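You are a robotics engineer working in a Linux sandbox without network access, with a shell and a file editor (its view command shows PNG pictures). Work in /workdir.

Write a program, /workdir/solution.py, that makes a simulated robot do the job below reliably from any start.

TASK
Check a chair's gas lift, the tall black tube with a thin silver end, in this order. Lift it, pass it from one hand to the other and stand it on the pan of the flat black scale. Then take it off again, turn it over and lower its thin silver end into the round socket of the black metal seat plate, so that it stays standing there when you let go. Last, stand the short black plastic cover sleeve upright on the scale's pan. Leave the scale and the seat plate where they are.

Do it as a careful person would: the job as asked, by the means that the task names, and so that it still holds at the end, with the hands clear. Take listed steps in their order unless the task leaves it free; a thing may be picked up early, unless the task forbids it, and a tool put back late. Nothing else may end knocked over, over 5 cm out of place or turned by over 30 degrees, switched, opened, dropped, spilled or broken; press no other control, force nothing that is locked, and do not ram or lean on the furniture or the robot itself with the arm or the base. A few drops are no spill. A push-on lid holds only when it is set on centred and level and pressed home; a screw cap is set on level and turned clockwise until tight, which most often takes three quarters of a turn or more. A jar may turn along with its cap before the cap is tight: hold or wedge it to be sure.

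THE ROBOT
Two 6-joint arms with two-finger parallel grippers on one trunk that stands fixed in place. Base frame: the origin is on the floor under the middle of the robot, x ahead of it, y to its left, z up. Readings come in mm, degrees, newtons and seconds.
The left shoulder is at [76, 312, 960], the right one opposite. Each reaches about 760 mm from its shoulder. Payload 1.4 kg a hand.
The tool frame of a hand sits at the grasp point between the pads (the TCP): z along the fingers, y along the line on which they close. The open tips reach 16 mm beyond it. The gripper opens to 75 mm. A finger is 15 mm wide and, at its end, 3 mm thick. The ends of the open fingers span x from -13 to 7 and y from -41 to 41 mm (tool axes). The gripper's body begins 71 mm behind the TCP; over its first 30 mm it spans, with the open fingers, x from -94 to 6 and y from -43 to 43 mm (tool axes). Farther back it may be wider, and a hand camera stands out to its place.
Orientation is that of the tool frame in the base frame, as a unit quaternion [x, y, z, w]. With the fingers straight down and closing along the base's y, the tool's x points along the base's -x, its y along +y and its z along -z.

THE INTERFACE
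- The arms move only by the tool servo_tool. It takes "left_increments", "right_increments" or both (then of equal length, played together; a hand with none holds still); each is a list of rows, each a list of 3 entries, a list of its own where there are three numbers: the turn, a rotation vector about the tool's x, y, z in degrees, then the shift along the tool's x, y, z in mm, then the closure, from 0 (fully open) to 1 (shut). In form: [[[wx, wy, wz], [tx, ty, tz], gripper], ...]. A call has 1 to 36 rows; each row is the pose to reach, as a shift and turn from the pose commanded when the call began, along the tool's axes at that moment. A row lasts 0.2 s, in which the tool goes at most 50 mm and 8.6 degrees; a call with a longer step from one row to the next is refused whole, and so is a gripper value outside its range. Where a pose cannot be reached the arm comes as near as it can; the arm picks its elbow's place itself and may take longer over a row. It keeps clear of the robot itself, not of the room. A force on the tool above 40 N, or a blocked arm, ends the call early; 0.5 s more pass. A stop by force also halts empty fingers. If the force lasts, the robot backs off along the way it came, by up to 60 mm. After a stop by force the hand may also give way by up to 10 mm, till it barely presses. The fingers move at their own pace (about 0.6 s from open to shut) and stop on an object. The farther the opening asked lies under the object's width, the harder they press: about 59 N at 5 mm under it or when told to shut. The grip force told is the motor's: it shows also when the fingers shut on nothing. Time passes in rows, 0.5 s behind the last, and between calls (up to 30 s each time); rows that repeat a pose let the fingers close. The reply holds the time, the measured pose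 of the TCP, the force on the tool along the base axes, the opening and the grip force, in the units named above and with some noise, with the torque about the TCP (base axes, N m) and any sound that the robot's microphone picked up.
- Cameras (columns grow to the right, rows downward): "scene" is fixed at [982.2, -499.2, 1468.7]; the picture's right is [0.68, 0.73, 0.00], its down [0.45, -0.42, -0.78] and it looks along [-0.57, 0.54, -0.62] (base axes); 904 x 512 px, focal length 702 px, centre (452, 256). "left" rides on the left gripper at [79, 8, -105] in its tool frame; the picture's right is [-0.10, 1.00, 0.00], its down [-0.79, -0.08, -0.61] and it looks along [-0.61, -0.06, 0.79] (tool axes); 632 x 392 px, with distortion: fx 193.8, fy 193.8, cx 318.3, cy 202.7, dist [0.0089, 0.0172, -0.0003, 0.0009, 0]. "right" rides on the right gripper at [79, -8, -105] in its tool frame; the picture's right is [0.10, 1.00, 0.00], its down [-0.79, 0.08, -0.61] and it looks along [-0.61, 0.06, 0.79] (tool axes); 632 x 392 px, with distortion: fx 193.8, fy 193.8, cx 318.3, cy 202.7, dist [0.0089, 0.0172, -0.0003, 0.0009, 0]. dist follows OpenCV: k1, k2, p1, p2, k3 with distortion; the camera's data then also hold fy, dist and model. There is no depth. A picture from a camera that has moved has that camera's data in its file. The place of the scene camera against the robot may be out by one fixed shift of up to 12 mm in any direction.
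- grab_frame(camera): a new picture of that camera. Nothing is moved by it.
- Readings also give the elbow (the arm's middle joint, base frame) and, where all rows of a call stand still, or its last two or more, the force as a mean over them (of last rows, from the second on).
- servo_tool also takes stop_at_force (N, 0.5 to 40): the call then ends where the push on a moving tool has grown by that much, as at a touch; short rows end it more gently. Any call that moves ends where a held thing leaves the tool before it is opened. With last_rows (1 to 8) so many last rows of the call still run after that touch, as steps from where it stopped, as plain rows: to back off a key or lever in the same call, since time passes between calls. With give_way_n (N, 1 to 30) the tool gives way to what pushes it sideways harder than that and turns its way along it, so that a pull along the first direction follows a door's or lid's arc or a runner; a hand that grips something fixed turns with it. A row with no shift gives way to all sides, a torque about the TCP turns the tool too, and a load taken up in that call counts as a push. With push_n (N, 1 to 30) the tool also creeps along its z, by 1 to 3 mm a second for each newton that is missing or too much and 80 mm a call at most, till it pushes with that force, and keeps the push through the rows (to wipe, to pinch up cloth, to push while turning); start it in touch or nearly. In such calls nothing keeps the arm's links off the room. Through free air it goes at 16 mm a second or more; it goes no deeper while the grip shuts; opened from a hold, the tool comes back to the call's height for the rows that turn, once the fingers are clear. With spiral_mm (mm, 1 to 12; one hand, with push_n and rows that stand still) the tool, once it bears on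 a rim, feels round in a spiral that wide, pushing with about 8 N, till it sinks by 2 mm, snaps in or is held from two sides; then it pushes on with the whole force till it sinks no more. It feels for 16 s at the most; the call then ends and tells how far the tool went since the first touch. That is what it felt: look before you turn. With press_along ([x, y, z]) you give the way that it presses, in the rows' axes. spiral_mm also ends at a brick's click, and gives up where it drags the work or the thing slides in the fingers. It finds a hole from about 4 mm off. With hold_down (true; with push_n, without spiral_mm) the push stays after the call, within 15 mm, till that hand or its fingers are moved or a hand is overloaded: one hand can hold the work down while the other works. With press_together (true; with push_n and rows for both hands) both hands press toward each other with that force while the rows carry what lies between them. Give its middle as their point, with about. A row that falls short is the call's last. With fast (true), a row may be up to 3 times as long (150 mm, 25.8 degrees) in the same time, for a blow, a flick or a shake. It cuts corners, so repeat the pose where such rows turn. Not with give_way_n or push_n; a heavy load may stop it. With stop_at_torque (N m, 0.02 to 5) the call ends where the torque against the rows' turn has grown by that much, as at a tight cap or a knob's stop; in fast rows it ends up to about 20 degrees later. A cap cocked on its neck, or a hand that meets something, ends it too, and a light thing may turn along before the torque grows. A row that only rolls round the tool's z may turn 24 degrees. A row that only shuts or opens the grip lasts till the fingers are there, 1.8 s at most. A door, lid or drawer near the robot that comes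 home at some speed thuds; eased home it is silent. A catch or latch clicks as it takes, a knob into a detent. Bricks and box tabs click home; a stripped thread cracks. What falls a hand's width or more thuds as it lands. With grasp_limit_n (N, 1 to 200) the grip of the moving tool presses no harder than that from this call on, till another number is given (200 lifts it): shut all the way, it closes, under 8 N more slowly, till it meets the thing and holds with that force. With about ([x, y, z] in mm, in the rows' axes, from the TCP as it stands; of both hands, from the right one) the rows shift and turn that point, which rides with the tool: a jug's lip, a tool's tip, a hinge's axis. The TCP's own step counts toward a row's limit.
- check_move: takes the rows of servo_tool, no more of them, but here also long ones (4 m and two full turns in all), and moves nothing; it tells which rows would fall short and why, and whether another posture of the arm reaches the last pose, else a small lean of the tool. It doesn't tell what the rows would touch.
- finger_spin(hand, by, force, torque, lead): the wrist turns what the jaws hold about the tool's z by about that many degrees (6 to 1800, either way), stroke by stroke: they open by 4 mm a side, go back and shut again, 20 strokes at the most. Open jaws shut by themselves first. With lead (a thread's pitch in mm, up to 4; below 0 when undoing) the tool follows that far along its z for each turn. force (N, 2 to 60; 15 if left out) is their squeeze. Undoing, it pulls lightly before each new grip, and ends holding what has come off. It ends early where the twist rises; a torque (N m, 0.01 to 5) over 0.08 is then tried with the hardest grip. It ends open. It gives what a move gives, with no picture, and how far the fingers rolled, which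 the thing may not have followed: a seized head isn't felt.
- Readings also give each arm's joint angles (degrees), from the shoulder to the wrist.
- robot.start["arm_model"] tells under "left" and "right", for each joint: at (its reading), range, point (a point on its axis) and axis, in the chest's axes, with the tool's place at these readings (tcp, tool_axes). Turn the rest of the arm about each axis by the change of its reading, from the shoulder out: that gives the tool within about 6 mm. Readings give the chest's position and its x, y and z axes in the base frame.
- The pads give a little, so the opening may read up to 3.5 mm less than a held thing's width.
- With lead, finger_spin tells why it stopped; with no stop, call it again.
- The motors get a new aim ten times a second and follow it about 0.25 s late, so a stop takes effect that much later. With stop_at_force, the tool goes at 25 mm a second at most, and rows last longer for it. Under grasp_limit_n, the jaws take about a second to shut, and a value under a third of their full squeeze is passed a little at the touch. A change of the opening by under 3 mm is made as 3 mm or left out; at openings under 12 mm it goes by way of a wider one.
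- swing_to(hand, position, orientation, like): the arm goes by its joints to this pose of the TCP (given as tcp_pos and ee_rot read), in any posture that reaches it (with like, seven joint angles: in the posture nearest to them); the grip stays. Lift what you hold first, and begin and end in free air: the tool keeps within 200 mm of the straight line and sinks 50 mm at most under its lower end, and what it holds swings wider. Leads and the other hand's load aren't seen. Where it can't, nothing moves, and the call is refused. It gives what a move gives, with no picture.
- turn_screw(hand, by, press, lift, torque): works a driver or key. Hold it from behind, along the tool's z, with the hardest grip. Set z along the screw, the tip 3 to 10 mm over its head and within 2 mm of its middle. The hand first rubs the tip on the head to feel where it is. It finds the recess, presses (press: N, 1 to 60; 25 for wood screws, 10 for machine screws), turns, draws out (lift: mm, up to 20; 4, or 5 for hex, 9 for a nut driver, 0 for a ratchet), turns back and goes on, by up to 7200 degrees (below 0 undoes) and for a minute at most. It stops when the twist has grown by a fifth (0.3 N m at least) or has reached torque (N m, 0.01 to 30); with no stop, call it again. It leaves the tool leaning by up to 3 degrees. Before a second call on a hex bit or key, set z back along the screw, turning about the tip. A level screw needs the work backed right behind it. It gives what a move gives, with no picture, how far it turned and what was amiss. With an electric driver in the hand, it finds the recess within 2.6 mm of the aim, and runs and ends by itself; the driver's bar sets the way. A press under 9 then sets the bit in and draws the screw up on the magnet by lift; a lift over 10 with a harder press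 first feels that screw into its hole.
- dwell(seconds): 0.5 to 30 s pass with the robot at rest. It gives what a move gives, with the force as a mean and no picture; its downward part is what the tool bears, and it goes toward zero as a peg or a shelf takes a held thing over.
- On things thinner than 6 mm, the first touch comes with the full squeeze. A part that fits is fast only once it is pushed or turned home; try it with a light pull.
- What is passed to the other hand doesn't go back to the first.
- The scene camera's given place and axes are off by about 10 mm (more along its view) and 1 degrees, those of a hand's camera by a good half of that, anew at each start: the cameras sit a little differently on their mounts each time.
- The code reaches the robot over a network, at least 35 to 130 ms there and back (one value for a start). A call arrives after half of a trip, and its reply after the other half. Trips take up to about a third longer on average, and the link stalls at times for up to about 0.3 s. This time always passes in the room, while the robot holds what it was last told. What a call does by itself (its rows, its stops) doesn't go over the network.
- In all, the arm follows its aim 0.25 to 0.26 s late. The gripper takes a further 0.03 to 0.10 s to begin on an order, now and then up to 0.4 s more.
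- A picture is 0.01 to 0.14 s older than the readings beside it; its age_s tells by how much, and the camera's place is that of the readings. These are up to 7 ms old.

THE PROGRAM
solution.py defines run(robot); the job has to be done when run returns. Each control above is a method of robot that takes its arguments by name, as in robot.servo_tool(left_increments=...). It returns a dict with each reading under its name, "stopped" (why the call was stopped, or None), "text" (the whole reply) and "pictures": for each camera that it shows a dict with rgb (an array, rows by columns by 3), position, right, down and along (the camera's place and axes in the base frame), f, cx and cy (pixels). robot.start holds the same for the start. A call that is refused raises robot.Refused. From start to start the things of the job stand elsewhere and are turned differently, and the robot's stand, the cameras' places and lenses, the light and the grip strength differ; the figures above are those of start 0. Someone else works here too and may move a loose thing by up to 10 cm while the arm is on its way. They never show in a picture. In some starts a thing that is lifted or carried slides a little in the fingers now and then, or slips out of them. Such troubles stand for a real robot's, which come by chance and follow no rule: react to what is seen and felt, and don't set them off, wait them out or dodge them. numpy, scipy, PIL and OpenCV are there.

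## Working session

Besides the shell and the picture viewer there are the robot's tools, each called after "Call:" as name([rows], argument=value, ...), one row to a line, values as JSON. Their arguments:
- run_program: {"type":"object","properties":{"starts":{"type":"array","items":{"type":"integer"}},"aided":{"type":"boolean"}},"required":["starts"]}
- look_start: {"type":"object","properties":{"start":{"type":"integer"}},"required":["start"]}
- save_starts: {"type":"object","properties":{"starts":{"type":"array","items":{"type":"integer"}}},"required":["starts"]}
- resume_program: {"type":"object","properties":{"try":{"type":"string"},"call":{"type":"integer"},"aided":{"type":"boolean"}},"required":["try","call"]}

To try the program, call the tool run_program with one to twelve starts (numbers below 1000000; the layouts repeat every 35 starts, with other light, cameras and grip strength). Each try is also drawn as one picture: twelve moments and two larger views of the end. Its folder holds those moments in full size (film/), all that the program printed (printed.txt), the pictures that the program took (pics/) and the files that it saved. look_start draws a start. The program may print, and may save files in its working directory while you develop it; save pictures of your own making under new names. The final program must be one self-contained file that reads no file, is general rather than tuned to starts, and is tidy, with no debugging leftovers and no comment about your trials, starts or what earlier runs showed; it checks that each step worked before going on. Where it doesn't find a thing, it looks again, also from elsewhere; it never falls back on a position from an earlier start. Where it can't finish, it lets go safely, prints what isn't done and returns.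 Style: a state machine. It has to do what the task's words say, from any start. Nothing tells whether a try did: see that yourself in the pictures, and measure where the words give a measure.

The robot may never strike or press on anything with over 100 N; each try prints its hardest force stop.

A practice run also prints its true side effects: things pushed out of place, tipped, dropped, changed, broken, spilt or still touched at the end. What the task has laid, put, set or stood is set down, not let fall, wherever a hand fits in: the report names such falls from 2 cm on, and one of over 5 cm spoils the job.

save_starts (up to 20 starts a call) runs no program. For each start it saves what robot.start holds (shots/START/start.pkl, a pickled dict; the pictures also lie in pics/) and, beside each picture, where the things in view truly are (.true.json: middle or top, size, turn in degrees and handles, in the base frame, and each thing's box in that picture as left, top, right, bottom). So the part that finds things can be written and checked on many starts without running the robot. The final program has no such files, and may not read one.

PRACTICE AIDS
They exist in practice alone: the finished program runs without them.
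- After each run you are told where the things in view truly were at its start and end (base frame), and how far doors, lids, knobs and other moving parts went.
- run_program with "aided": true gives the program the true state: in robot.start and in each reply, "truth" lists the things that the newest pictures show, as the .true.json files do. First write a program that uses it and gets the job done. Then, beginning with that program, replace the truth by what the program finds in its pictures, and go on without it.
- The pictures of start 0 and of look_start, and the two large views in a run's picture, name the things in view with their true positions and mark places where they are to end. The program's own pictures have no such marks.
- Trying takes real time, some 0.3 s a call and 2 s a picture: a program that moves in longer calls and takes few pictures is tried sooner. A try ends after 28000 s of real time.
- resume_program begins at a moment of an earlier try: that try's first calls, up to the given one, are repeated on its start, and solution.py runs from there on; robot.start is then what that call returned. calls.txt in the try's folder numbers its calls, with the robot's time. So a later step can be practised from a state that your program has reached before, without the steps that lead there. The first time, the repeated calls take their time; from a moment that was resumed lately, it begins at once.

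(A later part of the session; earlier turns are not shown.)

View /workdir/runs/033_start85/film.png

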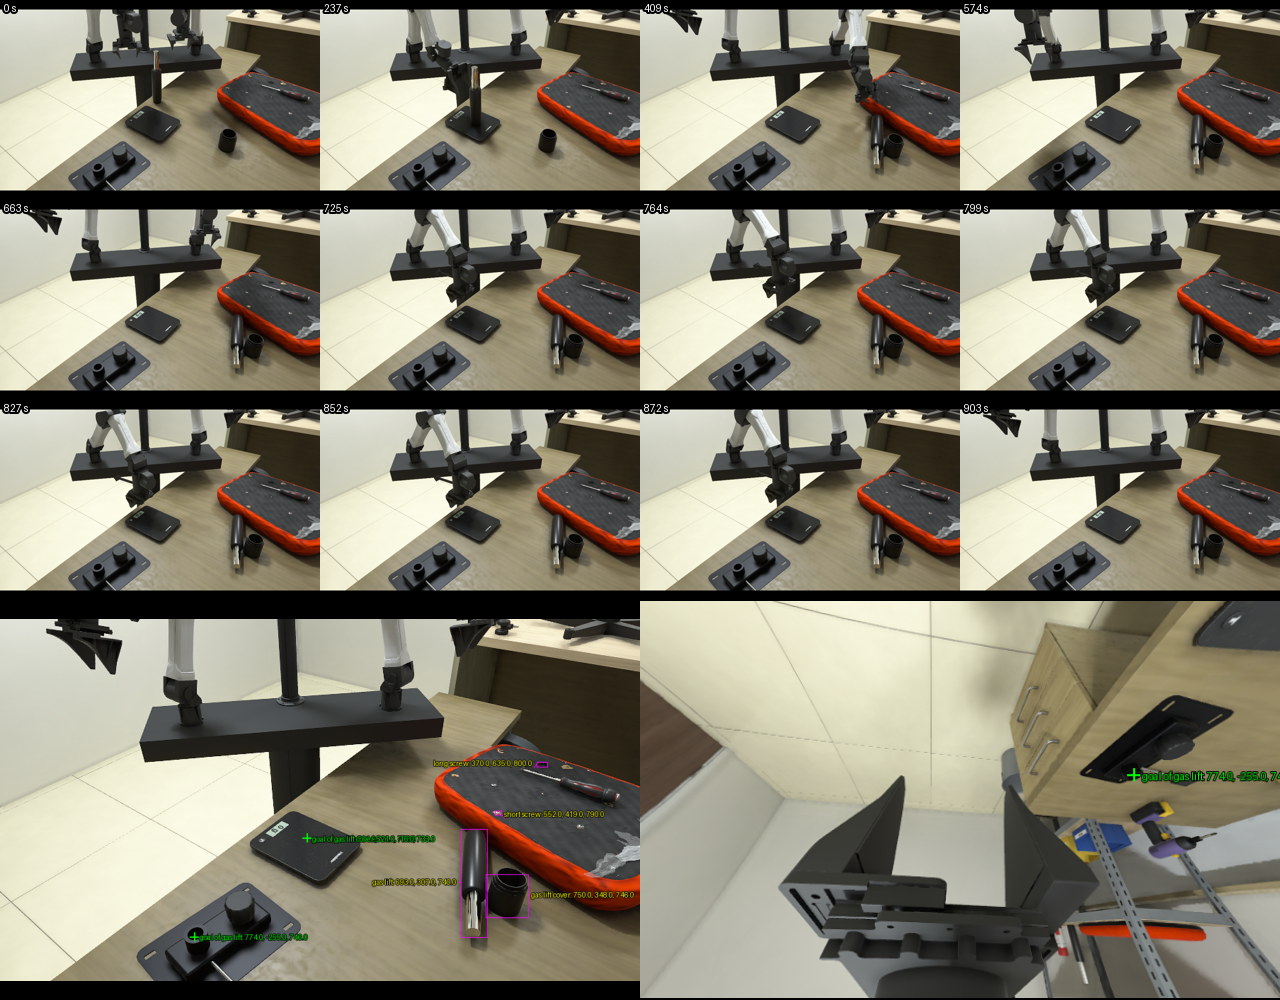

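```bash
cd /workdir && cp -r src src_w9 && cat src/[a-h]_*.py > solution.py && python3 -m py_compile solution.py && head -40 solution.py && awk 'length>130' solution.py | wc -l && (python3 -m pyflakes solution.py || true)
```

```text
import re
from contextlib import contextmanager, suppress

import cv2
import numpy as np
from scipy.spatial.transform import Rotation

UP = np.array([0.0, 0.0, 1.0])


# ---------------------------------------------------------------- geometry

def unit(v):
    v = np.asarray(v, float)
    return v / np.maximum(np.linalg.norm(v, axis=-1, keepdims=True), 1e-12)


def rot(vec):
    """Rotation matrix of a rotation vector in degrees."""
    return cv2.Rodrigues(np.radians(np.asarray(vec, float)).reshape(3, 1))[0]


def rotvec(R):
    """Rotation vector, in degrees, of a rotation matrix."""
    return np.degrees(Rotation.from_matrix(R).as_rotvec())


def turn_about(axis, angle):
    """Rotation matrices about a base axis (0, 1, 2) for an array of angles in degrees."""
    a = np.radians(np.asarray(angle, float))
    i, j = (axis + 1) % 3, (axis + 2) % 3
    R = np.zeros(a.shape + (3, 3))
    R[..., axis, axis] = 1
    R[..., i, i] = R[..., j, j] = np.cos(a)
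    R[..., j, i] = np.sin(a)
    R[..., i, j] = -np.sin(a)
    return R


def align(a, b):
4
python3.13: No module named pyflakes
```

Call:
run_program(starts=[200,201,202,203,204,205,206,207,208,209,210,211])

```text
start 200: the program ran to its end; ended at 342 s after 177 calls; force stops 0; side effects: none; picture: runs/034_start200/film.png
truly, at the start (base frame, mm): gas lift middle [492.0, 288.0, 860.0], turned 113.0 degrees; parts scale pan top [489.0, 40.0, 733.0], turned -90.0 degrees; gas lift socket top [383.0, -256.0, 746.0], turned -14.0 degrees; gas lift cover middle [663.0, 42.0, 746.0], turned 120.0 degrees; tilt tension knob middle [407.0, -162.0, 764.0], turned to 0.0 degrees (shut 0.0, open 720.0); parts scale tare button middle [385.0, -15.0, 734.0], slid to -0.0 (shut 0.0, open 2.0); seat plate middle [394.0, -212.0, 746.0], turned -14.0 degrees; parts scale middle [471.0, 40.0, 724.0], turned -90.0 degrees
truly, at the end (base frame, mm): gas lift middle [383.0, -256.0, 889.0], turned 23.0 degrees; parts scale pan top [489.0, 40.0, 733.0], turned -90.0 degrees; gas lift socket top [383.0, -256.0, 746.0], turned -14.0 degrees; gas lift cover middle [497.0, 34.0, 764.0], turned 132.0 degrees
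truly, parts that move: tilt tension knob turns from 0 (shut) to 720 (open) degrees: 0 at the start, 0 to 0 on the way, 0 at the end; parts scale tare button slides from 0 (shut) to 2 (open) mm: -0 at the start, -0 to -0 on the way, -0 at the end; height lever turns from 0 (shut) to 6 (open) degrees: -0 at the start, -0 to -0 on the way, -0 at the end; inner sleeve of the cover slides from 0 (shut) to 46 (open) mm: -0 at the start, -0 to -0 on the way, -0 at the end; middle sleeve of the cover slides from 0 (shut) to 46 (open) mm: -0 at the start, -0 to -0 on the way, -0 at the end; driver bit turns from 0 (shut) to 360 (open) degrees: -0 at the start, -0 to -0 on the way, -0 at the end; top drawer slides from 0 (shut) to 380 (open) mm: 0 at the start, 0 to 0 on the way, 0 at the end; pack release turns from 0 (shut) to 12 (open) degrees: -0 at the start, -0 to -0 on the way, -0 at the end
The gas lift is weighed and stands in the socket; the cover sleeve stands on the scale.

start 201: the program ran to its end; ended at 342 s after 183 calls; force stops 0; side effects: none; picture: runs/034_start201/film.png
truly, at the start (base frame, mm): gas lift middle [473.0, 186.0, 860.0], turned 18.0 degrees; parts scale pan top [458.0, -5.0, 733.0], turned -90.0 degrees; gas lift socket top [390.0, -312.0, 746.0], turned 5.0 degrees; gas lift cover middle [734.0, 36.0, 746.0], turned -40.0 degrees; tilt tension knob middle [382.0, -215.0, 764.0], turned to 0.0 degrees (shut 0.0, open 720.0); parts scale tare button middle [354.0, -60.0, 734.0], slid to -0.0 (shut 0.0, open 2.0); seat plate middle [386.0, -267.0, 746.0], turned 5.0 degrees; parts scale middle [440.0, -5.0, 724.0], turned -90.0 degrees; height lever middle [570.0, -297.0, 746.0], turned to -0.0 degrees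 (shut 0.0, open 6.0)
truly, at the end (base frame, mm): gas lift middle [390.0, -312.0, 890.0], turned 89.0 degrees; parts scale pan top [458.0, -5.0, 733.0], turned -90.0 degrees; gas lift socket top [390.0, -312.0, 746.0], turned 5.0 degrees; gas lift cover middle [464.0, -11.0, 764.0], turned -55.0 degrees; tilt tension knob middle [382.0, -215.0, 764.0], turned to 0.0 degrees (shut 0.0, open 720.0); seat plate middle [386.0, -267.0, 746.0], turned 5.0 degrees
truly, parts that move: tilt tension knob turns from 0 (shut) to 720 (open) degrees: 0 at the start, 0 to 0 on the way, 0 at the end; parts scale tare button slides from 0 (shut) to 2 (open) mm: -0 at the start, -0 to -0 on the way, -0 at the end; height lever turns from 0 (shut) to 6 (open) degrees: -0 at the start, -0 to -0 on the way, -0 at the end; inner sleeve of the cover slides from 0 (shut) to 46 (open) mm: -0 at the start, -0 to -0 on the way, -0 at the end; middle sleeve of the cover slides from 0 (shut) to 46 (open) mm: -0 at the start, -0 to -0 on the way, -0 at the end; top drawer slides from 0 (shut) to 380 (open) mm: 0 at the start, 0 to 0 on the way, 0 at the end; pack release turns from 0 (shut) to 12 (open) degrees: -0 at the start, -0 to -0 on the way, -0 at the end; driver bit turns from 0 (shut) to 360 (open) degrees: -0 at the start, -0 to -0 on the way, -0 at the end
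The gas lift is weighed and stands in the socket; the cover sleeve stands on the scale.

start 202: the program ran to its end; ended at 522 s after 285 calls; force stops 0; side effects: none; picture: runs/034_start202/film.png
truly, at the start (base frame, mm): gas lift middle [482.0, 298.0, 860.0], turned -26.0 degrees; parts scale pan top [421.0, 40.0, 733.0], turned -90.0 degrees; gas lift socket top [466.0, -278.0, 746.0], turned 84.0 degrees; gas lift cover middle [586.0, -2.0, 746.0], turned 146.0 degrees; tilt tension knob middle [369.0, -267.0, 764.0], turned to 0.0 degrees (shut 0.0, open 720.0); parts scale tare button middle [317.0, -15.0, 734.0], slid to -0.0 (shut 0.0, open 2.0); height lever middle [486.0, -98.0, 746.0], turned to -0.0 degrees (shut 0.0, open 6.0); seat plate middle [421.0, -273.0, 746.0], turned 84.0 degrees; parts scale middle [403.0, 40.0, 724.0], turned -90.0 degrees; inner sleeve of the cover middle [586.0, -2.0, 762.0], slid to -0.0 (shut 0.0, open 46.0); middle sleeve of the cover middle [586.0, -2.0, 754.0], slid to -0.0 (shut 0.0, open 46.0)
truly, at the end (base frame, mm): gas lift middle [471.0, -278.0, 889.0], turned 137.0 degrees; gas lift socket top [471.0, -278.0, 746.0], turned 85.0 degrees; gas lift cover middle [429.0, 34.0, 764.0], turned 140.0 degrees; tilt tension knob middle [375.0, -269.0, 764.0], turned to 0.0 degrees (shut 0.0, open 720.0); seat plate middle [427.0, -274.0, 746.0], turned 85.0 degrees
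truly, parts that move: tilt tension knob turns from 0 (shut) to 720 (open) degrees: 0 at the start, 0 to 0 on the way, 0 at the end; parts scale tare button slides from 0 (shut) to 2 (open) mm: -0 at the start, -0 to -0 on the way, -0 at the end; height lever turns from 0 (shut) to 6 (open) degrees: -0 at the start, -0 to -0 on the way, -0 at the end; inner sleeve of the cover slides from 0 (shut) to 46 (open) mm: -0 at the start, -0 to -0 on the way, -0 at the end; middle sleeve of the cover slides from 0 (shut) to 46 (open) mm: -0 at the start, -0 to -0 on the way, -0 at the end; driver bit turns from 0 (shut) to 360 (open) degrees: -0 at the start, -0 to -0 on the way, -0 at the end; top drawer slides from 0 (shut) to 380 (open) mm: 0 at the start, 0 to 0 on the way, 0 at the end; middle drawer slides from 0 (shut) to 380 (open) mm: 0 at the start, 0 to 0 on the way, 0 at the end
Trouble in insert: the seat plate has been moved
Trouble in insert: the seat plate has been moved
The gas lift is weighed and stands in the socket; the cover sleeve stands on the scale.

start 203: the program ran to its end; ended at 407 s after 222 calls; force stops 0; side effects: none; picture: runs/034_start203/film.png
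truly, at the start (base frame, mm): gas lift middle [404.0, 126.0, 860.0], turned -38.0 degrees; parts scale pan top [426.0, -10.0, 733.0], turned -90.0 degrees; gas lift socket top [448.0, -270.0, 746.0], turned 143.0 degrees; gas lift cover middle [625.0, 42.0, 746.0], turned -7.0 degrees; height lever middle [304.0, -160.0, 746.0], turned to -0.0 degrees (shut 0.0, open 6.0); parts scale tare button middle [322.0, -65.0, 734.0], slid to -0.0 (shut 0.0, open 2.0); tilt tension knob middle [389.0, -347.0, 764.0], turned to 0.0 degrees (shut 0.0, open 720.0); parts scale middle [408.0, -10.0, 724.0], turned -90.0 degrees; seat plate middle [421.0, -306.0, 746.0], turned 143.0 degrees; inner sleeve of the cover middle [625.0, 42.0, 762.0], slid to -0.0 (shut 0.0, open 46.0); middle sleeve of the cover middle [625.0, 42.0, 754.0], slid to -0.0 (shut 0.0, open 46.0)
truly, at the end (base frame, mm): gas lift middle [448.0, -270.0, 890.0], turned 138.0 degrees; parts scale pan top [426.0, -10.0, 733.0], turned -90.0 degrees; gas lift socket top [448.0, -270.0, 746.0], turned 143.0 degrees; gas lift cover middle [430.0, -14.0, 764.0], turned -24.0 degrees; tilt tension knob middle [389.0, -347.0, 764.0], turned to 0.0 degrees (shut 0.0, open 720.0); seat plate middle [421.0, -306.0, 746.0], turned 143.0 degrees
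truly, parts that move: height lever turns from 0 (shut) to 6 (open) degrees: -0 at the start, -0 to -0 on the way, -0 at the end; parts scale tare button slides from 0 (shut) to 2 (open) mm: -0 at the start, -0 to -0 on the way, -0 at the end; tilt tension knob turns from 0 (shut) to 720 (open) degrees: 0 at the start, 0 to 0 on the way, 0 at the end; inner sleeve of the cover slides from 0 (shut) to 46 (open) mm: -0 at the start, -0 to -0 on the way, -0 at the end; middle sleeve of the cover slides from 0 (shut) to 46 (open) mm: -0 at the start, -0 to -0 on the way, -0 at the end; top drawer slides from 0 (shut) to 380 (open) mm: 0 at the start, 0 to 0 on the way, 0 at the end; middle drawer slides from 0 (shut) to 380 (open) mm: 0 at the start, 0 to 0 on the way, 0 at the end; pack release turns from 0 (shut) to 12 (open) degrees: -0 at the start, -0 to -0 on the way, -0 at the end
Trouble in take_lift: stopped in row 7 (right hand): the held thing left the tool; the commanded pose is now the measured one
The gas lift is weighed and stands in the socket; the cover sleeve stands on the scale.

start 204: the program ran to its end; ended at 384 s after 193 calls; force stops 0; side effects: none; picture: runs/034_start204/film.png
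truly, at the start (base frame, mm): gas lift middle [458.0, 134.0, 860.0], turned 161.0 degrees; parts scale pan top [458.0, -27.0, 733.0], turned -90.0 degrees; gas lift socket top [427.0, -251.0, 746.0], turned -154.0 degrees; gas lift cover middle [658.0, -124.0, 746.0], turned 174.0 degrees; parts scale tare button middle [354.0, -82.0, 734.0], slid to -0.0 (shut 0.0, open 2.0); height lever middle [265.0, -331.0, 746.0], turned to -0.0 degrees (shut 0.0, open 6.0); parts scale middle [440.0, -27.0, 724.0], turned -90.0 degrees; seat plate middle [447.0, -291.0, 746.0], turned -154.0 degrees; tilt tension knob middle [470.0, -338.0, 764.0], turned to 0.0 degrees (shut 0.0, open 720.0); inner sleeve of the cover middle [658.0, -124.0, 762.0], slid to -0.0 (shut 0.0, open 46.0); middle sleeve of the cover middle [658.0, -124.0, 754.0], slid to -0.0 (shut 0.0, open 46.0)
truly, at the end (base frame, mm): gas lift middle [427.0, -250.0, 892.0], turned -93.0 degrees; gas lift socket top [427.0, -250.0, 746.0], turned -154.0 degrees; gas lift cover middle [466.0, -22.0, 764.0], turned -151.0 degrees; height lever middle [265.0, -330.0, 746.0], turned to -0.0 degrees (shut 0.0, open 6.0); tilt tension knob middle [470.0, -337.0, 764.0], turned to 0.0 degrees (shut 0.0, open 720.0)
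truly, parts that move: parts scale tare button slides from 0 (shut) to 2 (open) mm: -0 at the start, -0 to -0 on the way, -0 at the end; height lever turns from 0 (shut) to 6 (open) degrees: -0 at the start, -0 to -0 on the way, -0 at the end; tilt tension knob turns from 0 (shut) to 720 (open) degrees: 0 at the start, 0 to 0 on the way, 0 at the end; inner sleeve of the cover slides from 0 (shut) to 46 (open) mm: -0 at the start, -0 to -0 on the way, -0 at the end; middle sleeve of the cover slides from 0 (shut) to 46 (open) mm: -0 at the start, -0 to -0 on the way, -0 at the end; top drawer slides from 0 (shut) to 380 (open) mm: 0 at the start, 0 to 0 on the way, 0 at the end; pack release turns from 0 (shut) to 12 (open) degrees: -0 at the start, -0 to -0 on the way, -0 at the end
The gas lift is weighed and stands in the socket; the cover sleeve stands on the scale.

start 205: the program ran to its end; ended at 340 s after 177 calls; force stops 0; side effects: none; picture: runs/034_start205/film.png
truly, at the start (base frame, mm): gas lift middle [431.0, 210.0, 860.0], turned 171.0 degrees; parts scale pan top [457.0, 40.0, 733.0], turned -90.0 degrees; gas lift socket top [536.0, -247.0, 746.0], turned 61.0 degrees; gas lift cover middle [741.0, 50.0, 746.0], turned 52.0 degrees; tilt tension knob middle [452.0, -200.0, 764.0], turned to 0.0 degrees (shut 0.0, open 720.0); parts scale tare button middle [353.0, -15.0, 734.0], slid to -0.0 (shut 0.0, open 2.0); parts scale middle [439.0, 40.0, 724.0], turned -90.0 degrees; seat plate middle [497.0, -225.0, 746.0], turned 61.0 degrees; height lever middle [625.0, -89.0, 746.0], turned to -0.0 degrees (shut 0.0, open 6.0)
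truly, at the end (base frame, mm): gas lift middle [536.0, -247.0, 892.0], turned -104.0 degrees; gas lift socket top [536.0, -247.0, 746.0], turned 61.0 degrees; gas lift cover middle [464.0, 35.0, 764.0], turned 34.0 degrees
truly, parts that move: tilt tension knob turns from 0 (shut) to 720 (open) degrees: 0 at the start, 0 to 0 on the way, 0 at the end; parts scale tare button slides from 0 (shut) to 2 (open) mm: -0 at the start, -0 to -0 on the way, -0 at the end; height lever turns from 0 (shut) to 6 (open) degrees: -0 at the start, -0 to -0 on the way, -0 at the end; inner sleeve of the cover slides from 0 (shut) to 46 (open) mm: -0 at the start, -0 to -0 on the way, -0 at the end; middle sleeve of the cover slides from 0 (shut) to 46 (open) mm: -0 at the start, -0 to -0 on the way, -0 at the end; top drawer slides from 0 (shut) to 380 (open) mm: 0 at the start, 0 to 0 on the way, 0 at the end; middle drawer slides from 0 (shut) to 380 (open) mm: 0 at the start, 0 to 0 on the way, 0 at the end; pack release turns from 0 (shut) to 12 (open) degrees: -0 at the start, -0 to -0 on the way, -0 at the end
The gas lift is weighed and stands in the socket; the cover sleeve stands on the scale.

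start 206: the program ran to its end; ended at 356 s after 188 calls; force stops 0; side effects: none; picture: runs/034_start206/film.png
truly, at the start (base frame, mm): gas lift middle [428.0, 143.0, 860.0], turned -81.0 degrees; parts scale pan top [458.0, -15.0, 733.0], turned -90.0 degrees; gas lift socket top [474.0, -318.0, 746.0], turned 74.0 degrees; gas lift cover middle [641.0, 33.0, 746.0], turned -25.0 degrees; parts scale tare button middle [354.0, -70.0, 734.0], slid to -0.0 (shut 0.0, open 2.0); tilt tension knob middle [381.0, -292.0, 764.0], turned to 0.0 degrees (shut 0.0, open 720.0); parts scale middle [440.0, -15.0, 724.0], turned -90.0 degrees; height lever middle [523.0, -144.0, 746.0], turned to -0.0 degrees (shut 0.0, open 6.0); seat plate middle [431.0, -306.0, 746.0], turned 74.0 degrees; inner sleeve of the cover middle [641.0, 33.0, 762.0], slid to -0.0 (shut 0.0, open 46.0)
truly, at the end (base frame, mm): gas lift middle [474.0, -318.0, 892.0], turned 151.0 degrees; parts scale pan top [458.0, -15.0, 733.0], turned -90.0 degrees; gas lift socket top [474.0, -318.0, 746.0], turned 74.0 degrees; gas lift cover middle [463.0, -20.0, 764.0], turned -37.0 degrees; tilt tension knob middle [381.0, -292.0, 764.0], turned to 0.0 degrees (shut 0.0, open 720.0); seat plate middle [431.0, -306.0, 746.0], turned 74.0 degrees
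truly, parts that move: parts scale tare button slides from 0 (shut) to 2 (open) mm: -0 at the start, -0 to -0 on the way, -0 at the end; tilt tension knob turns from 0 (shut) to 720 (open) degrees: 0 at the start, 0 to 0 on the way, 0 at the end; height lever turns from 0 (shut) to 6 (open) degrees: -0 at the start, -0 to -0 on the way, -0 at the end; inner sleeve of the cover slides from 0 (shut) to 46 (open) mm: -0 at the start, -0 to -0 on the way, -0 at the end; middle sleeve of the cover slides from 0 (shut) to 46 (open) mm: -0 at the start, -0 to -0 on the way, -0 at the end; driver bit turns from 0 (shut) to 360 (open) degrees: -0 at the start, -0 to -0 on the way, -0 at the end; pack release turns from 0 (shut) to 12 (open) degrees: -0 at the start, -0 to -0 on the way, -0 at the end; top drawer slides from 0 (shut) to 380 (open) mm: 0 at the start, 0 to 0 on the way, 0 at the end
The gas lift is weighed and stands in the socket; the cover sleeve stands on the scale.

start 207: the program ran to its end; ended at 434 s after 224 calls; force stops 0; side effects: none; picture: runs/034_start207/film.png
truly, at the start (base frame, mm): gas lift middle [502.0, 158.0, 860.0], turned -146.0 degrees; parts scale pan top [458.0, -56.0, 733.0], turned -90.0 degrees; gas lift socket top [413.0, -341.0, 746.0], turned -128.0 degrees; gas lift cover middle [608.0, -72.0, 746.0], turned -83.0 degrees; parts scale tare button middle [354.0, -111.0, 734.0], slid to -0.0 (shut 0.0, open 2.0); seat plate middle [448.0, -369.0, 746.0], turned -128.0 degrees; parts scale middle [440.0, -56.0, 724.0], turned -90.0 degrees; tilt tension knob middle [489.0, -401.0, 764.0], turned to 0.0 degrees (shut 0.0, open 720.0); height lever middle [300.0, -484.0, 746.0], turned to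 -0.0 degrees (shut 0.0, open 6.0); inner sleeve of the cover middle [608.0, -72.0, 762.0], slid to -0.0 (shut 0.0, open 46.0); middle sleeve of the cover middle [608.0, -72.0, 754.0], slid to -0.0 (shut 0.0, open 46.0)
truly, at the end (base frame, mm): gas lift middle [413.0, -341.0, 892.0], turned 172.0 degrees; parts scale pan top [458.0, -56.0, 733.0], turned -90.0 degrees; gas lift socket top [413.0, -341.0, 746.0], turned -128.0 degrees; gas lift cover middle [464.0, -51.0, 764.0], turned -74.0 degrees; height lever middle [301.0, -484.0, 746.0], turned to -0.0 degrees (shut 0.0, open 6.0); tilt tension knob middle [489.0, -401.0, 764.0], turned to 0.0 degrees (shut 0.0, open 720.0); seat plate middle [448.0, -369.0, 746.0], turned -128.0 degrees
truly, parts that move: parts scale tare button slides from 0 (shut) to 2 (open) mm: -0 at the start, -0 to -0 on the way, -0 at the end; tilt tension knob turns from 0 (shut) to 720 (open) degrees: 0 at the start, 0 to 0 on the way, 0 at the end; height lever turns from 0 (shut) to 6 (open) degrees: -0 at the start, -0 to -0 on the way, -0 at the end; inner sleeve of the cover slides from 0 (shut) to 46 (open) mm: -0 at the start, -0 to -0 on the way, -0 at the end; middle sleeve of the cover slides from 0 (shut) to 46 (open) mm: -0 at the start, -0 to -0 on the way, -0 at the end; top drawer slides from 0 (shut) to 380 (open) mm: 0 at the start, 0 to 0 on the way, 0 at the end; pack release turns from 0 (shut) to 12 (open) degrees: -0 at the start, -0 to -0 on the way, -0 at the end; driver bit turns from 0 (shut) to 360 (open) degrees: -0 at the start, -0 to -0 on the way, -0 at the end
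Trouble in lay_down: the gas lift isn't seen where it should be
The gas lift is weighed and stands in the socket; the cover sleeve stands on the scale.

start 208: the program ran to its end; ended at 508 s after 260 calls; force stops 0; side effects: none; picture: runs/034_start208/film.png
truly, at the start (base frame, mm): gas lift middle [506.0, 207.0, 860.0], turned -54.0 degrees; parts scale pan top [505.0, -10.0, 733.0], turned -90.0 degrees; gas lift socket top [422.0, -263.0, 746.0], turned -159.0 degrees; gas lift cover middle [682.0, -125.0, 746.0], turned 160.0 degrees; parts scale tare button middle [401.0, -65.0, 734.0], slid to -0.0 (shut 0.0, open 2.0); height lever middle [253.0, -329.0, 746.0], turned to -0.0 degrees (shut 0.0, open 6.0); seat plate middle [438.0, -305.0, 746.0], turned -159.0 degrees; parts scale middle [487.0, -10.0, 724.0], turned -90.0 degrees; tilt tension knob middle [457.0, -354.0, 764.0], turned to 0.0 degrees (shut 0.0, open 720.0); inner sleeve of the cover middle [682.0, -125.0, 762.0], slid to -0.0 (shut 0.0, open 46.0); middle sleeve of the cover middle [682.0, -125.0, 754.0], slid to -0.0 (shut 0.0, open 46.0)
truly, at the end (base frame, mm): gas lift middle [421.0, -263.0, 889.0], turned 179.0 degrees; parts scale pan top [505.0, -10.0, 733.0], turned -90.0 degrees; gas lift socket top [421.0, -263.0, 746.0], turned -159.0 degrees; gas lift cover middle [515.0, -8.0, 764.0], turned -144.0 degrees; height lever middle [252.0, -328.0, 746.0], turned to -0.0 degrees (shut 0.0, open 6.0); tilt tension knob middle [456.0, -354.0, 764.0], turned to 0.0 degrees (shut 0.0, open 720.0); seat plate middle [437.0, -305.0, 746.0], turned -159.0 degrees
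truly, parts that move: parts scale tare button slides from 0 (shut) to 2 (open) mm: -0 at the start, -0 to -0 on the way, -0 at the end; height lever turns from 0 (shut) to 6 (open) degrees: -0 at the start, -0 to -0 on the way, -0 at the end; tilt tension knob turns from 0 (shut) to 720 (open) degrees: 0 at the start, 0 to 0 on the way, 0 at the end; inner sleeve of the cover slides from 0 (shut) to 46 (open) mm: -0 at the start, -0 to -0 on the way, -0 at the end; middle sleeve of the cover slides from 0 (shut) to 46 (open) mm: -0 at the start, -0 to -0 on the way, -0 at the end; driver bit turns from 0 (shut) to 360 (open) degrees: -0 at the start, -0 to -0 on the way, -0 at the end; direction slide slides from 0 (shut) to 12 (open) mm: 0 at the start, 0 to 0 on the way, 0 at the end; pack release turns from 0 (shut) to 12 (open) degrees: -0 at the start, -0 to -0 on the way, -0 at the end
Trouble in take_lift: stopped in row 7 (right hand): the held thing left the tool; the commanded pose is now the measured one
Trouble in drag_lift: no hand reaches the gas lift
Trouble in stand_cover: stopped in row 15 (right hand): the arm was blocked (hand on something outside); the commanded pose is now the measured one
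The gas lift is weighed and stands in the socket; the cover sleeve stands on the scale.

start 209: the program ran to its end; ended at 381 s after 200 calls; force stops 0; side effects: none; picture: runs/034_start209/film.png
truly, at the start (base frame, mm): gas lift middle [424.0, 172.0, 860.0], turned 6.0 degrees; parts scale pan top [508.0, 3.0, 733.0], turned -90.0 degrees; gas lift socket top [544.0, -278.0, 746.0], turned 174.0 degrees; gas lift cover middle [678.0, -81.0, 746.0], turned 25.0 degrees; height lever middle [363.0, -259.0, 746.0], turned to -0.0 degrees (shut 0.0, open 6.0); parts scale tare button middle [404.0, -52.0, 734.0], slid to -0.0 (shut 0.0, open 2.0); parts scale middle [490.0, 3.0, 724.0], turned -90.0 degrees; tilt tension knob middle [533.0, -375.0, 764.0], turned to 0.0 degrees (shut 0.0, open 720.0); seat plate middle [539.0, -323.0, 746.0], turned 174.0 degrees
truly, at the end (base frame, mm): gas lift middle [544.0, -278.0, 892.0], turned 68.0 degrees; parts scale pan top [508.0, 3.0, 733.0], turned -90.0 degrees; gas lift socket top [544.0, -278.0, 746.0], turned 174.0 degrees; gas lift cover middle [515.0, 8.0, 764.0], turned 36.0 degrees; height lever middle [363.0, -259.0, 746.0], turned to -0.0 degrees (shut 0.0, open 6.0)
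truly, parts that move: height lever turns from 0 (shut) to 6 (open) degrees: -0 at the start, -0 to -0 on the way, -0 at the end; parts scale tare button slides from 0 (shut) to 2 (open) mm: -0 at the start, -0 to -0 on the way, -0 at the end; tilt tension knob turns from 0 (shut) to 720 (open) degrees: 0 at the start, 0 to 0 on the way, 0 at the end; inner sleeve of the cover slides from 0 (shut) to 46 (open) mm: -0 at the start, -0 to -0 on the way, -0 at the end; middle sleeve of the cover slides from 0 (shut) to 46 (open) mm: -0 at the start, -0 to -0 on the way, -0 at the end; pack release turns from 0 (shut) to 12 (open) degrees: -0 at the start, -0 to -0 on the way, -0 at the end; top drawer slides from 0 (shut) to 380 (open) mm: 0 at the start, 0 to 0 on the way, 0 at the end; driver bit turns from 0 (shut) to 360 (open) degrees: -0 at the start, -0 to -0 on the way, -0 at the end
The gas lift is weighed and stands in the socket; the cover sleeve stands on the scale.

start 210: the program ran to its end; ended at 491 s after 252 calls; force stops 1, the hardest at 43 N; side effects: none; picture: runs/034_start210/film.png
truly, at the start (base frame, mm): gas lift middle [431.0, 230.0, 860.0], turned -27.0 degrees; parts scale pan top [472.0, 40.0, 733.0], turned -90.0 degrees; gas lift socket top [401.0, -255.0, 746.0], turned -82.0 degrees; gas lift cover middle [800.0, 103.0, 746.0], turned 116.0 degrees; parts scale tare button middle [368.0, -15.0, 734.0], slid to -0.0 (shut 0.0, open 2.0); tilt tension knob middle [497.0, -241.0, 764.0], turned to 0.0 degrees (shut 0.0, open 720.0); seat plate middle [446.0, -248.0, 746.0], turned -82.0 degrees; parts scale middle [454.0, 40.0, 724.0], turned -90.0 degrees; height lever middle [427.0, -434.0, 746.0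], turned to -0.0 degrees (shut 0.0, open 6.0)
truly, at the end (base frame, mm): gas lift middle [401.0, -254.0, 889.0], turned 150.0 degrees; parts scale pan top [472.0, 40.0, 733.0], turned -90.0 degrees; gas lift socket top [401.0, -254.0, 746.0], turned -82.0 degrees; gas lift cover middle [479.0, 31.0, 764.0], turned 94.0 degrees; height lever middle [427.0, -434.0, 746.0], turned to -0.0 degrees (shut 0.0, open 6.0)
truly, parts that move: parts scale tare button slides from 0 (shut) to 2 (open) mm: -0 at the start, -0 to -0 on the way, -0 at the end; tilt tension knob turns from 0 (shut) to 720 (open) degrees: 0 at the start, 0 to 0 on the way, 0 at the end; height lever turns from 0 (shut) to 6 (open) degrees: -0 at the start, -0 to -0 on the way, -0 at the end; inner sleeve of the cover slides from 0 (shut) to 46 (open) mm: -0 at the start, -0 to -0 on the way, -0 at the end; middle sleeve of the cover slides from 0 (shut) to 46 (open) mm: -0 at the start, -0 to -0 on the way, -0 at the end; driver bit turns from 0 (shut) to 360 (open) degrees: -0 at the start, -0 to -0 on the way, -0 at the end; direction slide slides from 0 (shut) to 12 (open) mm: 0 at the start, 0 to 0 on the way, 0 at the end; pack release turns from 0 (shut) to 12 (open) degrees: -0 at the start, -0 to -0 on the way, -0 at the end
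Trouble in fetch_cover: the rod hasn't caught the cover sleeve
Trouble in recover: stopped in row 8 (right hand): the force on the tool passed its limit at 43 N (the readings are from after the stop); the commanded pose is now the measured one
Trouble in recover: the cover sleeve has been moved
The gas lift is weighed and stands in the socket; the cover sleeve stands on the scale.

start 211: the program ran to its end; ended at 383 s after 194 calls; force stops 0; side effects: none; picture: runs/034_start211/film.png
truly, at the start (base frame, mm): gas lift middle [521.0, 130.0, 860.0], turned 95.0 degrees; parts scale pan top [508.0, -88.0, 733.0], turned -90.0 degrees; gas lift socket top [504.0, -388.0, 746.0], turned 38.0 degrees; gas lift cover middle [678.0, -24.0, 746.0], turned -24.0 degrees; tilt tension knob middle [444.0, -312.0, 764.0], turned to 0.0 degrees (shut 0.0, open 720.0); parts scale tare button middle [404.0, -143.0, 734.0], slid to -0.0 (shut 0.0, open 2.0); seat plate middle [476.0, -353.0, 746.0], turned 38.0 degrees; parts scale middle [490.0, -88.0, 724.0], turned -90.0 degrees; height lever middle [646.0, -276.0, 746.0], turned to -0.0 degrees (shut 0.0, open 6.0)
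truly, at the end (base frame, mm): gas lift middle [504.0, -388.0, 889.0], turned -28.0 degrees; parts scale pan top [508.0, -88.0, 733.0], turned -90.0 degrees; gas lift socket top [504.0, -388.0, 746.0], turned 39.0 degrees; gas lift cover middle [514.0, -94.0, 764.0], turned -39.0 degrees; tilt tension knob middle [444.0, -312.0, 764.0], turned to 0.0 degrees (shut 0.0, open 720.0); seat plate middle [476.0, -353.0, 746.0], turned 39.0 degrees
truly, parts that move: tilt tension knob turns from 0 (shut) to 720 (open) degrees: 0 at the start, 0 to 0 on the way, 0 at the end; parts scale tare button slides from 0 (shut) to 2 (open) mm: -0 at the start, -0 to -0 on the way, -0 at the end; height lever turns from 0 (shut) to 6 (open) degrees: -0 at the start, -0 to -0 on the way, -0 at the end; inner sleeve of the cover slides from 0 (shut) to 46 (open) mm: -0 at the start, -0 to -0 on the way, -0 at the end; middle sleeve of the cover slides from 0 (shut) to 46 (open) mm: -0 at the start, -0 to -0 on the way, -0 at the end; driver bit turns from 0 (shut) to 360 (open) degrees: -0 at the start, -0 to -0 on the way, -0 at the end; top drawer slides from 0 (shut) to 380 (open) mm: 0 at the start, 0 to 0 on the way, 0 at the end; pack release turns from 0 (shut) to 12 (open) degrees: -0 at the start, -0 to -0 on the way, -0 at the end
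The gas lift is weighed and stands in the socket; the cover sleeve stands on the scale.
```

```bash
cd /workdir && cp solution.py dev/final_034.py && ls runs/034_start208 runs/034_start208/film | head -40; ls runs/034_start208/pics | wc -l; head -c 1500 runs/034_start208/calls.txt
```

```text
runs/034_start208:
calls.txt
film
film.png
pics
printed.txt
solution.py

runs/034_start208/film:
00_0s.png
01_64s.png
02_119s.png
03_198s.png
04_241s.png
05_288s.png
06_344s.png
07_409s.png
08_426s.png
09_466s.png
10_479s.png
11_508s.png
318
1 0.1 s grab_frame
2 3.3 s grab_frame
3 10.3 s servo_tool
4 10.4 s grab_frame
5 10.8 s grab_frame
6 10.9 s grab_frame
7 11.1 s grab_frame
8 17.5 s servo_tool
9 17.6 s grab_frame
10 17.8 s grab_frame
11 22.8 s servo_tool
12 22.9 s grab_frame
13 23.1 s grab_frame
14 27.8 s servo_tool
15 33.2 s servo_tool
16 33.3 s grab_frame
17 33.5 s grab_frame
18 37.0 s servo_tool
19 37.2 s grab_frame
20 37.3 s grab_frame
21 41.0 s servo_tool
22 41.2 s grab_frame
23 41.3 s grab_frame
24 44.8 s servo_tool
25 44.9 s grab_frame
26 45.1 s grab_frame
27 47.8 s servo_tool
28 50.2 s servo_tool
29 53.9 s servo_tool
30 54.0 s grab_frame
31 54.1 s grab_frame
32 63.6 s servo_tool
33 63.7 s grab_frame
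34 63.9 s grab_frame
35 72.6 s servo_tool
36 72.7 s grab_frame
37 72.8 s grab_frame
38 73.0 s grab_frame
39 77.4 s servo_tool
40 77.6 s grab_frame
41 77.7 s grab_frame
42 77.8 s grab_frame
43 82.3 s servo_tool
44 82.4 s grab_frame
45 82.6 s grab_frame
46 82.7 s grab_frame
47 85.9 s servo_tool
48 88.3 s servo_tool
49 90.9 s servo_tool
50 94.8 s servo_tool
51 94.9 s grab_frame
52 95.0 s grab_frame
53 95.2 s grab_frame
54 104.1 s servo_tool
55 107.5 s servo_tool
56 107.6 s grab_frame
57 107.8 s grab_frame
58 111.9 s servo_tool
59 112.0 s grab_frame
60 112.2 s grab_frame
61 116.7 s servo_tool
62 119.2 s servo_tool
63 119.3 s grab_frame
64 119.4 s grab_frame
65 122.3 s servo_tool
66 126.2 s servo_tool
67 126.3 s grab_frame
68 126.4 s grab_frame
69 129.7 s servo_tool
70 129.9 s grab_frame
71 130.0 s grab_frame
72
```

View /workdir/runs/034_start208/film.png

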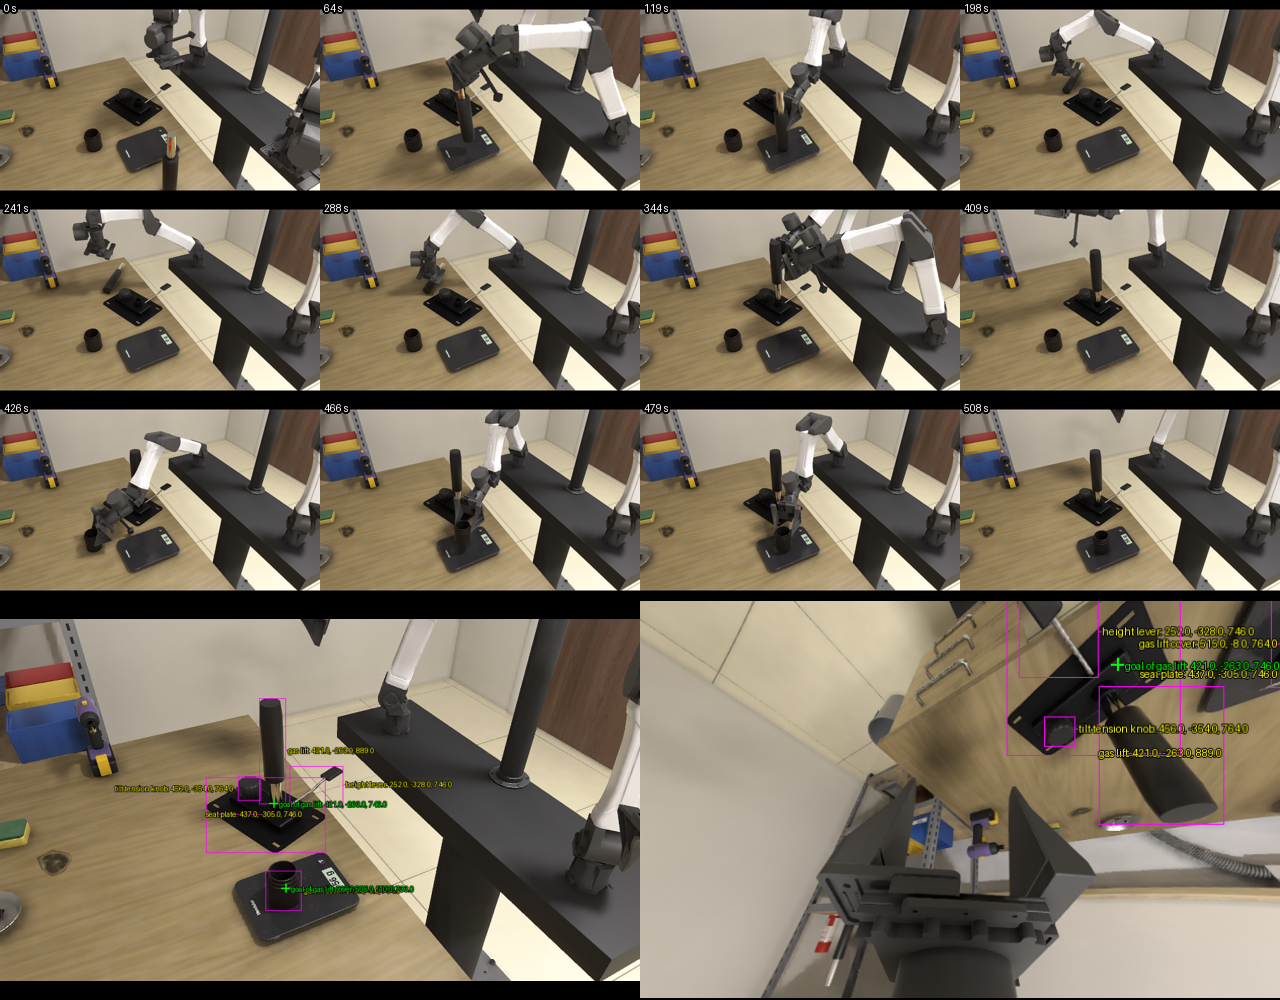

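View /workdir/runs/034_start210/film.png

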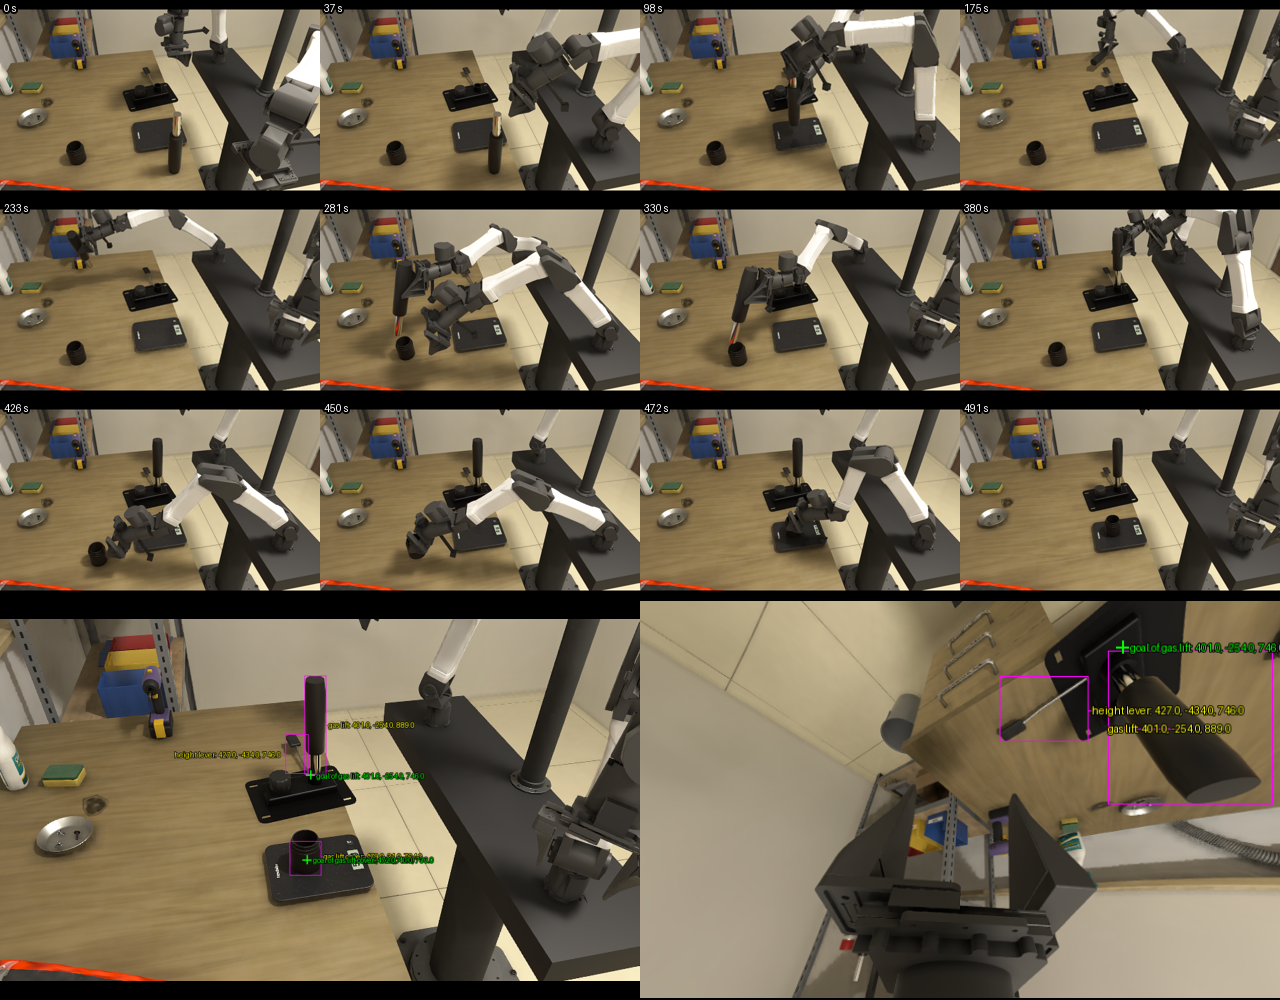

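```bash
cd /workdir && cat > dev/ends.py <<'E'
import sys,glob,cv2,numpy as np
ims=[]
for d in sorted(glob.glob(f'/workdir/runs/{sys.argv[1]}_*')):
    f=sorted(glob.glob(d+'/film/*.png'))[-1]; im=cv2.resize(cv2.imread(f),(452,256)); cv2.putText(im,d.split('start')[-1],(5,20),0,.7,(0,255,255),2); ims.append(im)
while len(ims)%3: ims.append(ims[0]*0)
cv2.imwrite('/tmp/ends.png',np.vstack([np.hstack(ims[i:i+3]) for i in range(0,len(ims),3)]))
E
python3 dev/ends.py 034; for s in 202 207 208 210; do echo == $s; grep -v -E "grab_frame$|servo_tool$" runs/034_start$s/calls.txt | cut -c1-200; done; ls runs/034_start208/pics | tail -60 | grep png | tr '\n' ' '
```

```text
== 202
155 293.1 s swing_to
194 360.7 s swing_to
== 207
== 208
234 462.6 s swing_to
== 210
138 264.2 s swing_to
141 269.1 s swing_to
147 277.1 s swing_to
230_right.png 232_scene.png 233_right.png 235_scene.png 236_right.png 238_scene.png 239_right.png 243_scene.png 244_right.png 247_scene.png 248_right.png 250_scene.png 251_right.png 256_scene.png 257_left.png 258_right.png 259_scene.png 260_left.png 261_right.png 263_scene.png 264_right.png 266_scene.png 267_right.png 270_scene.png 271_right.png 274_scene.png 275_right.png 278_scene.png 279_left.png 280_right.png 
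```

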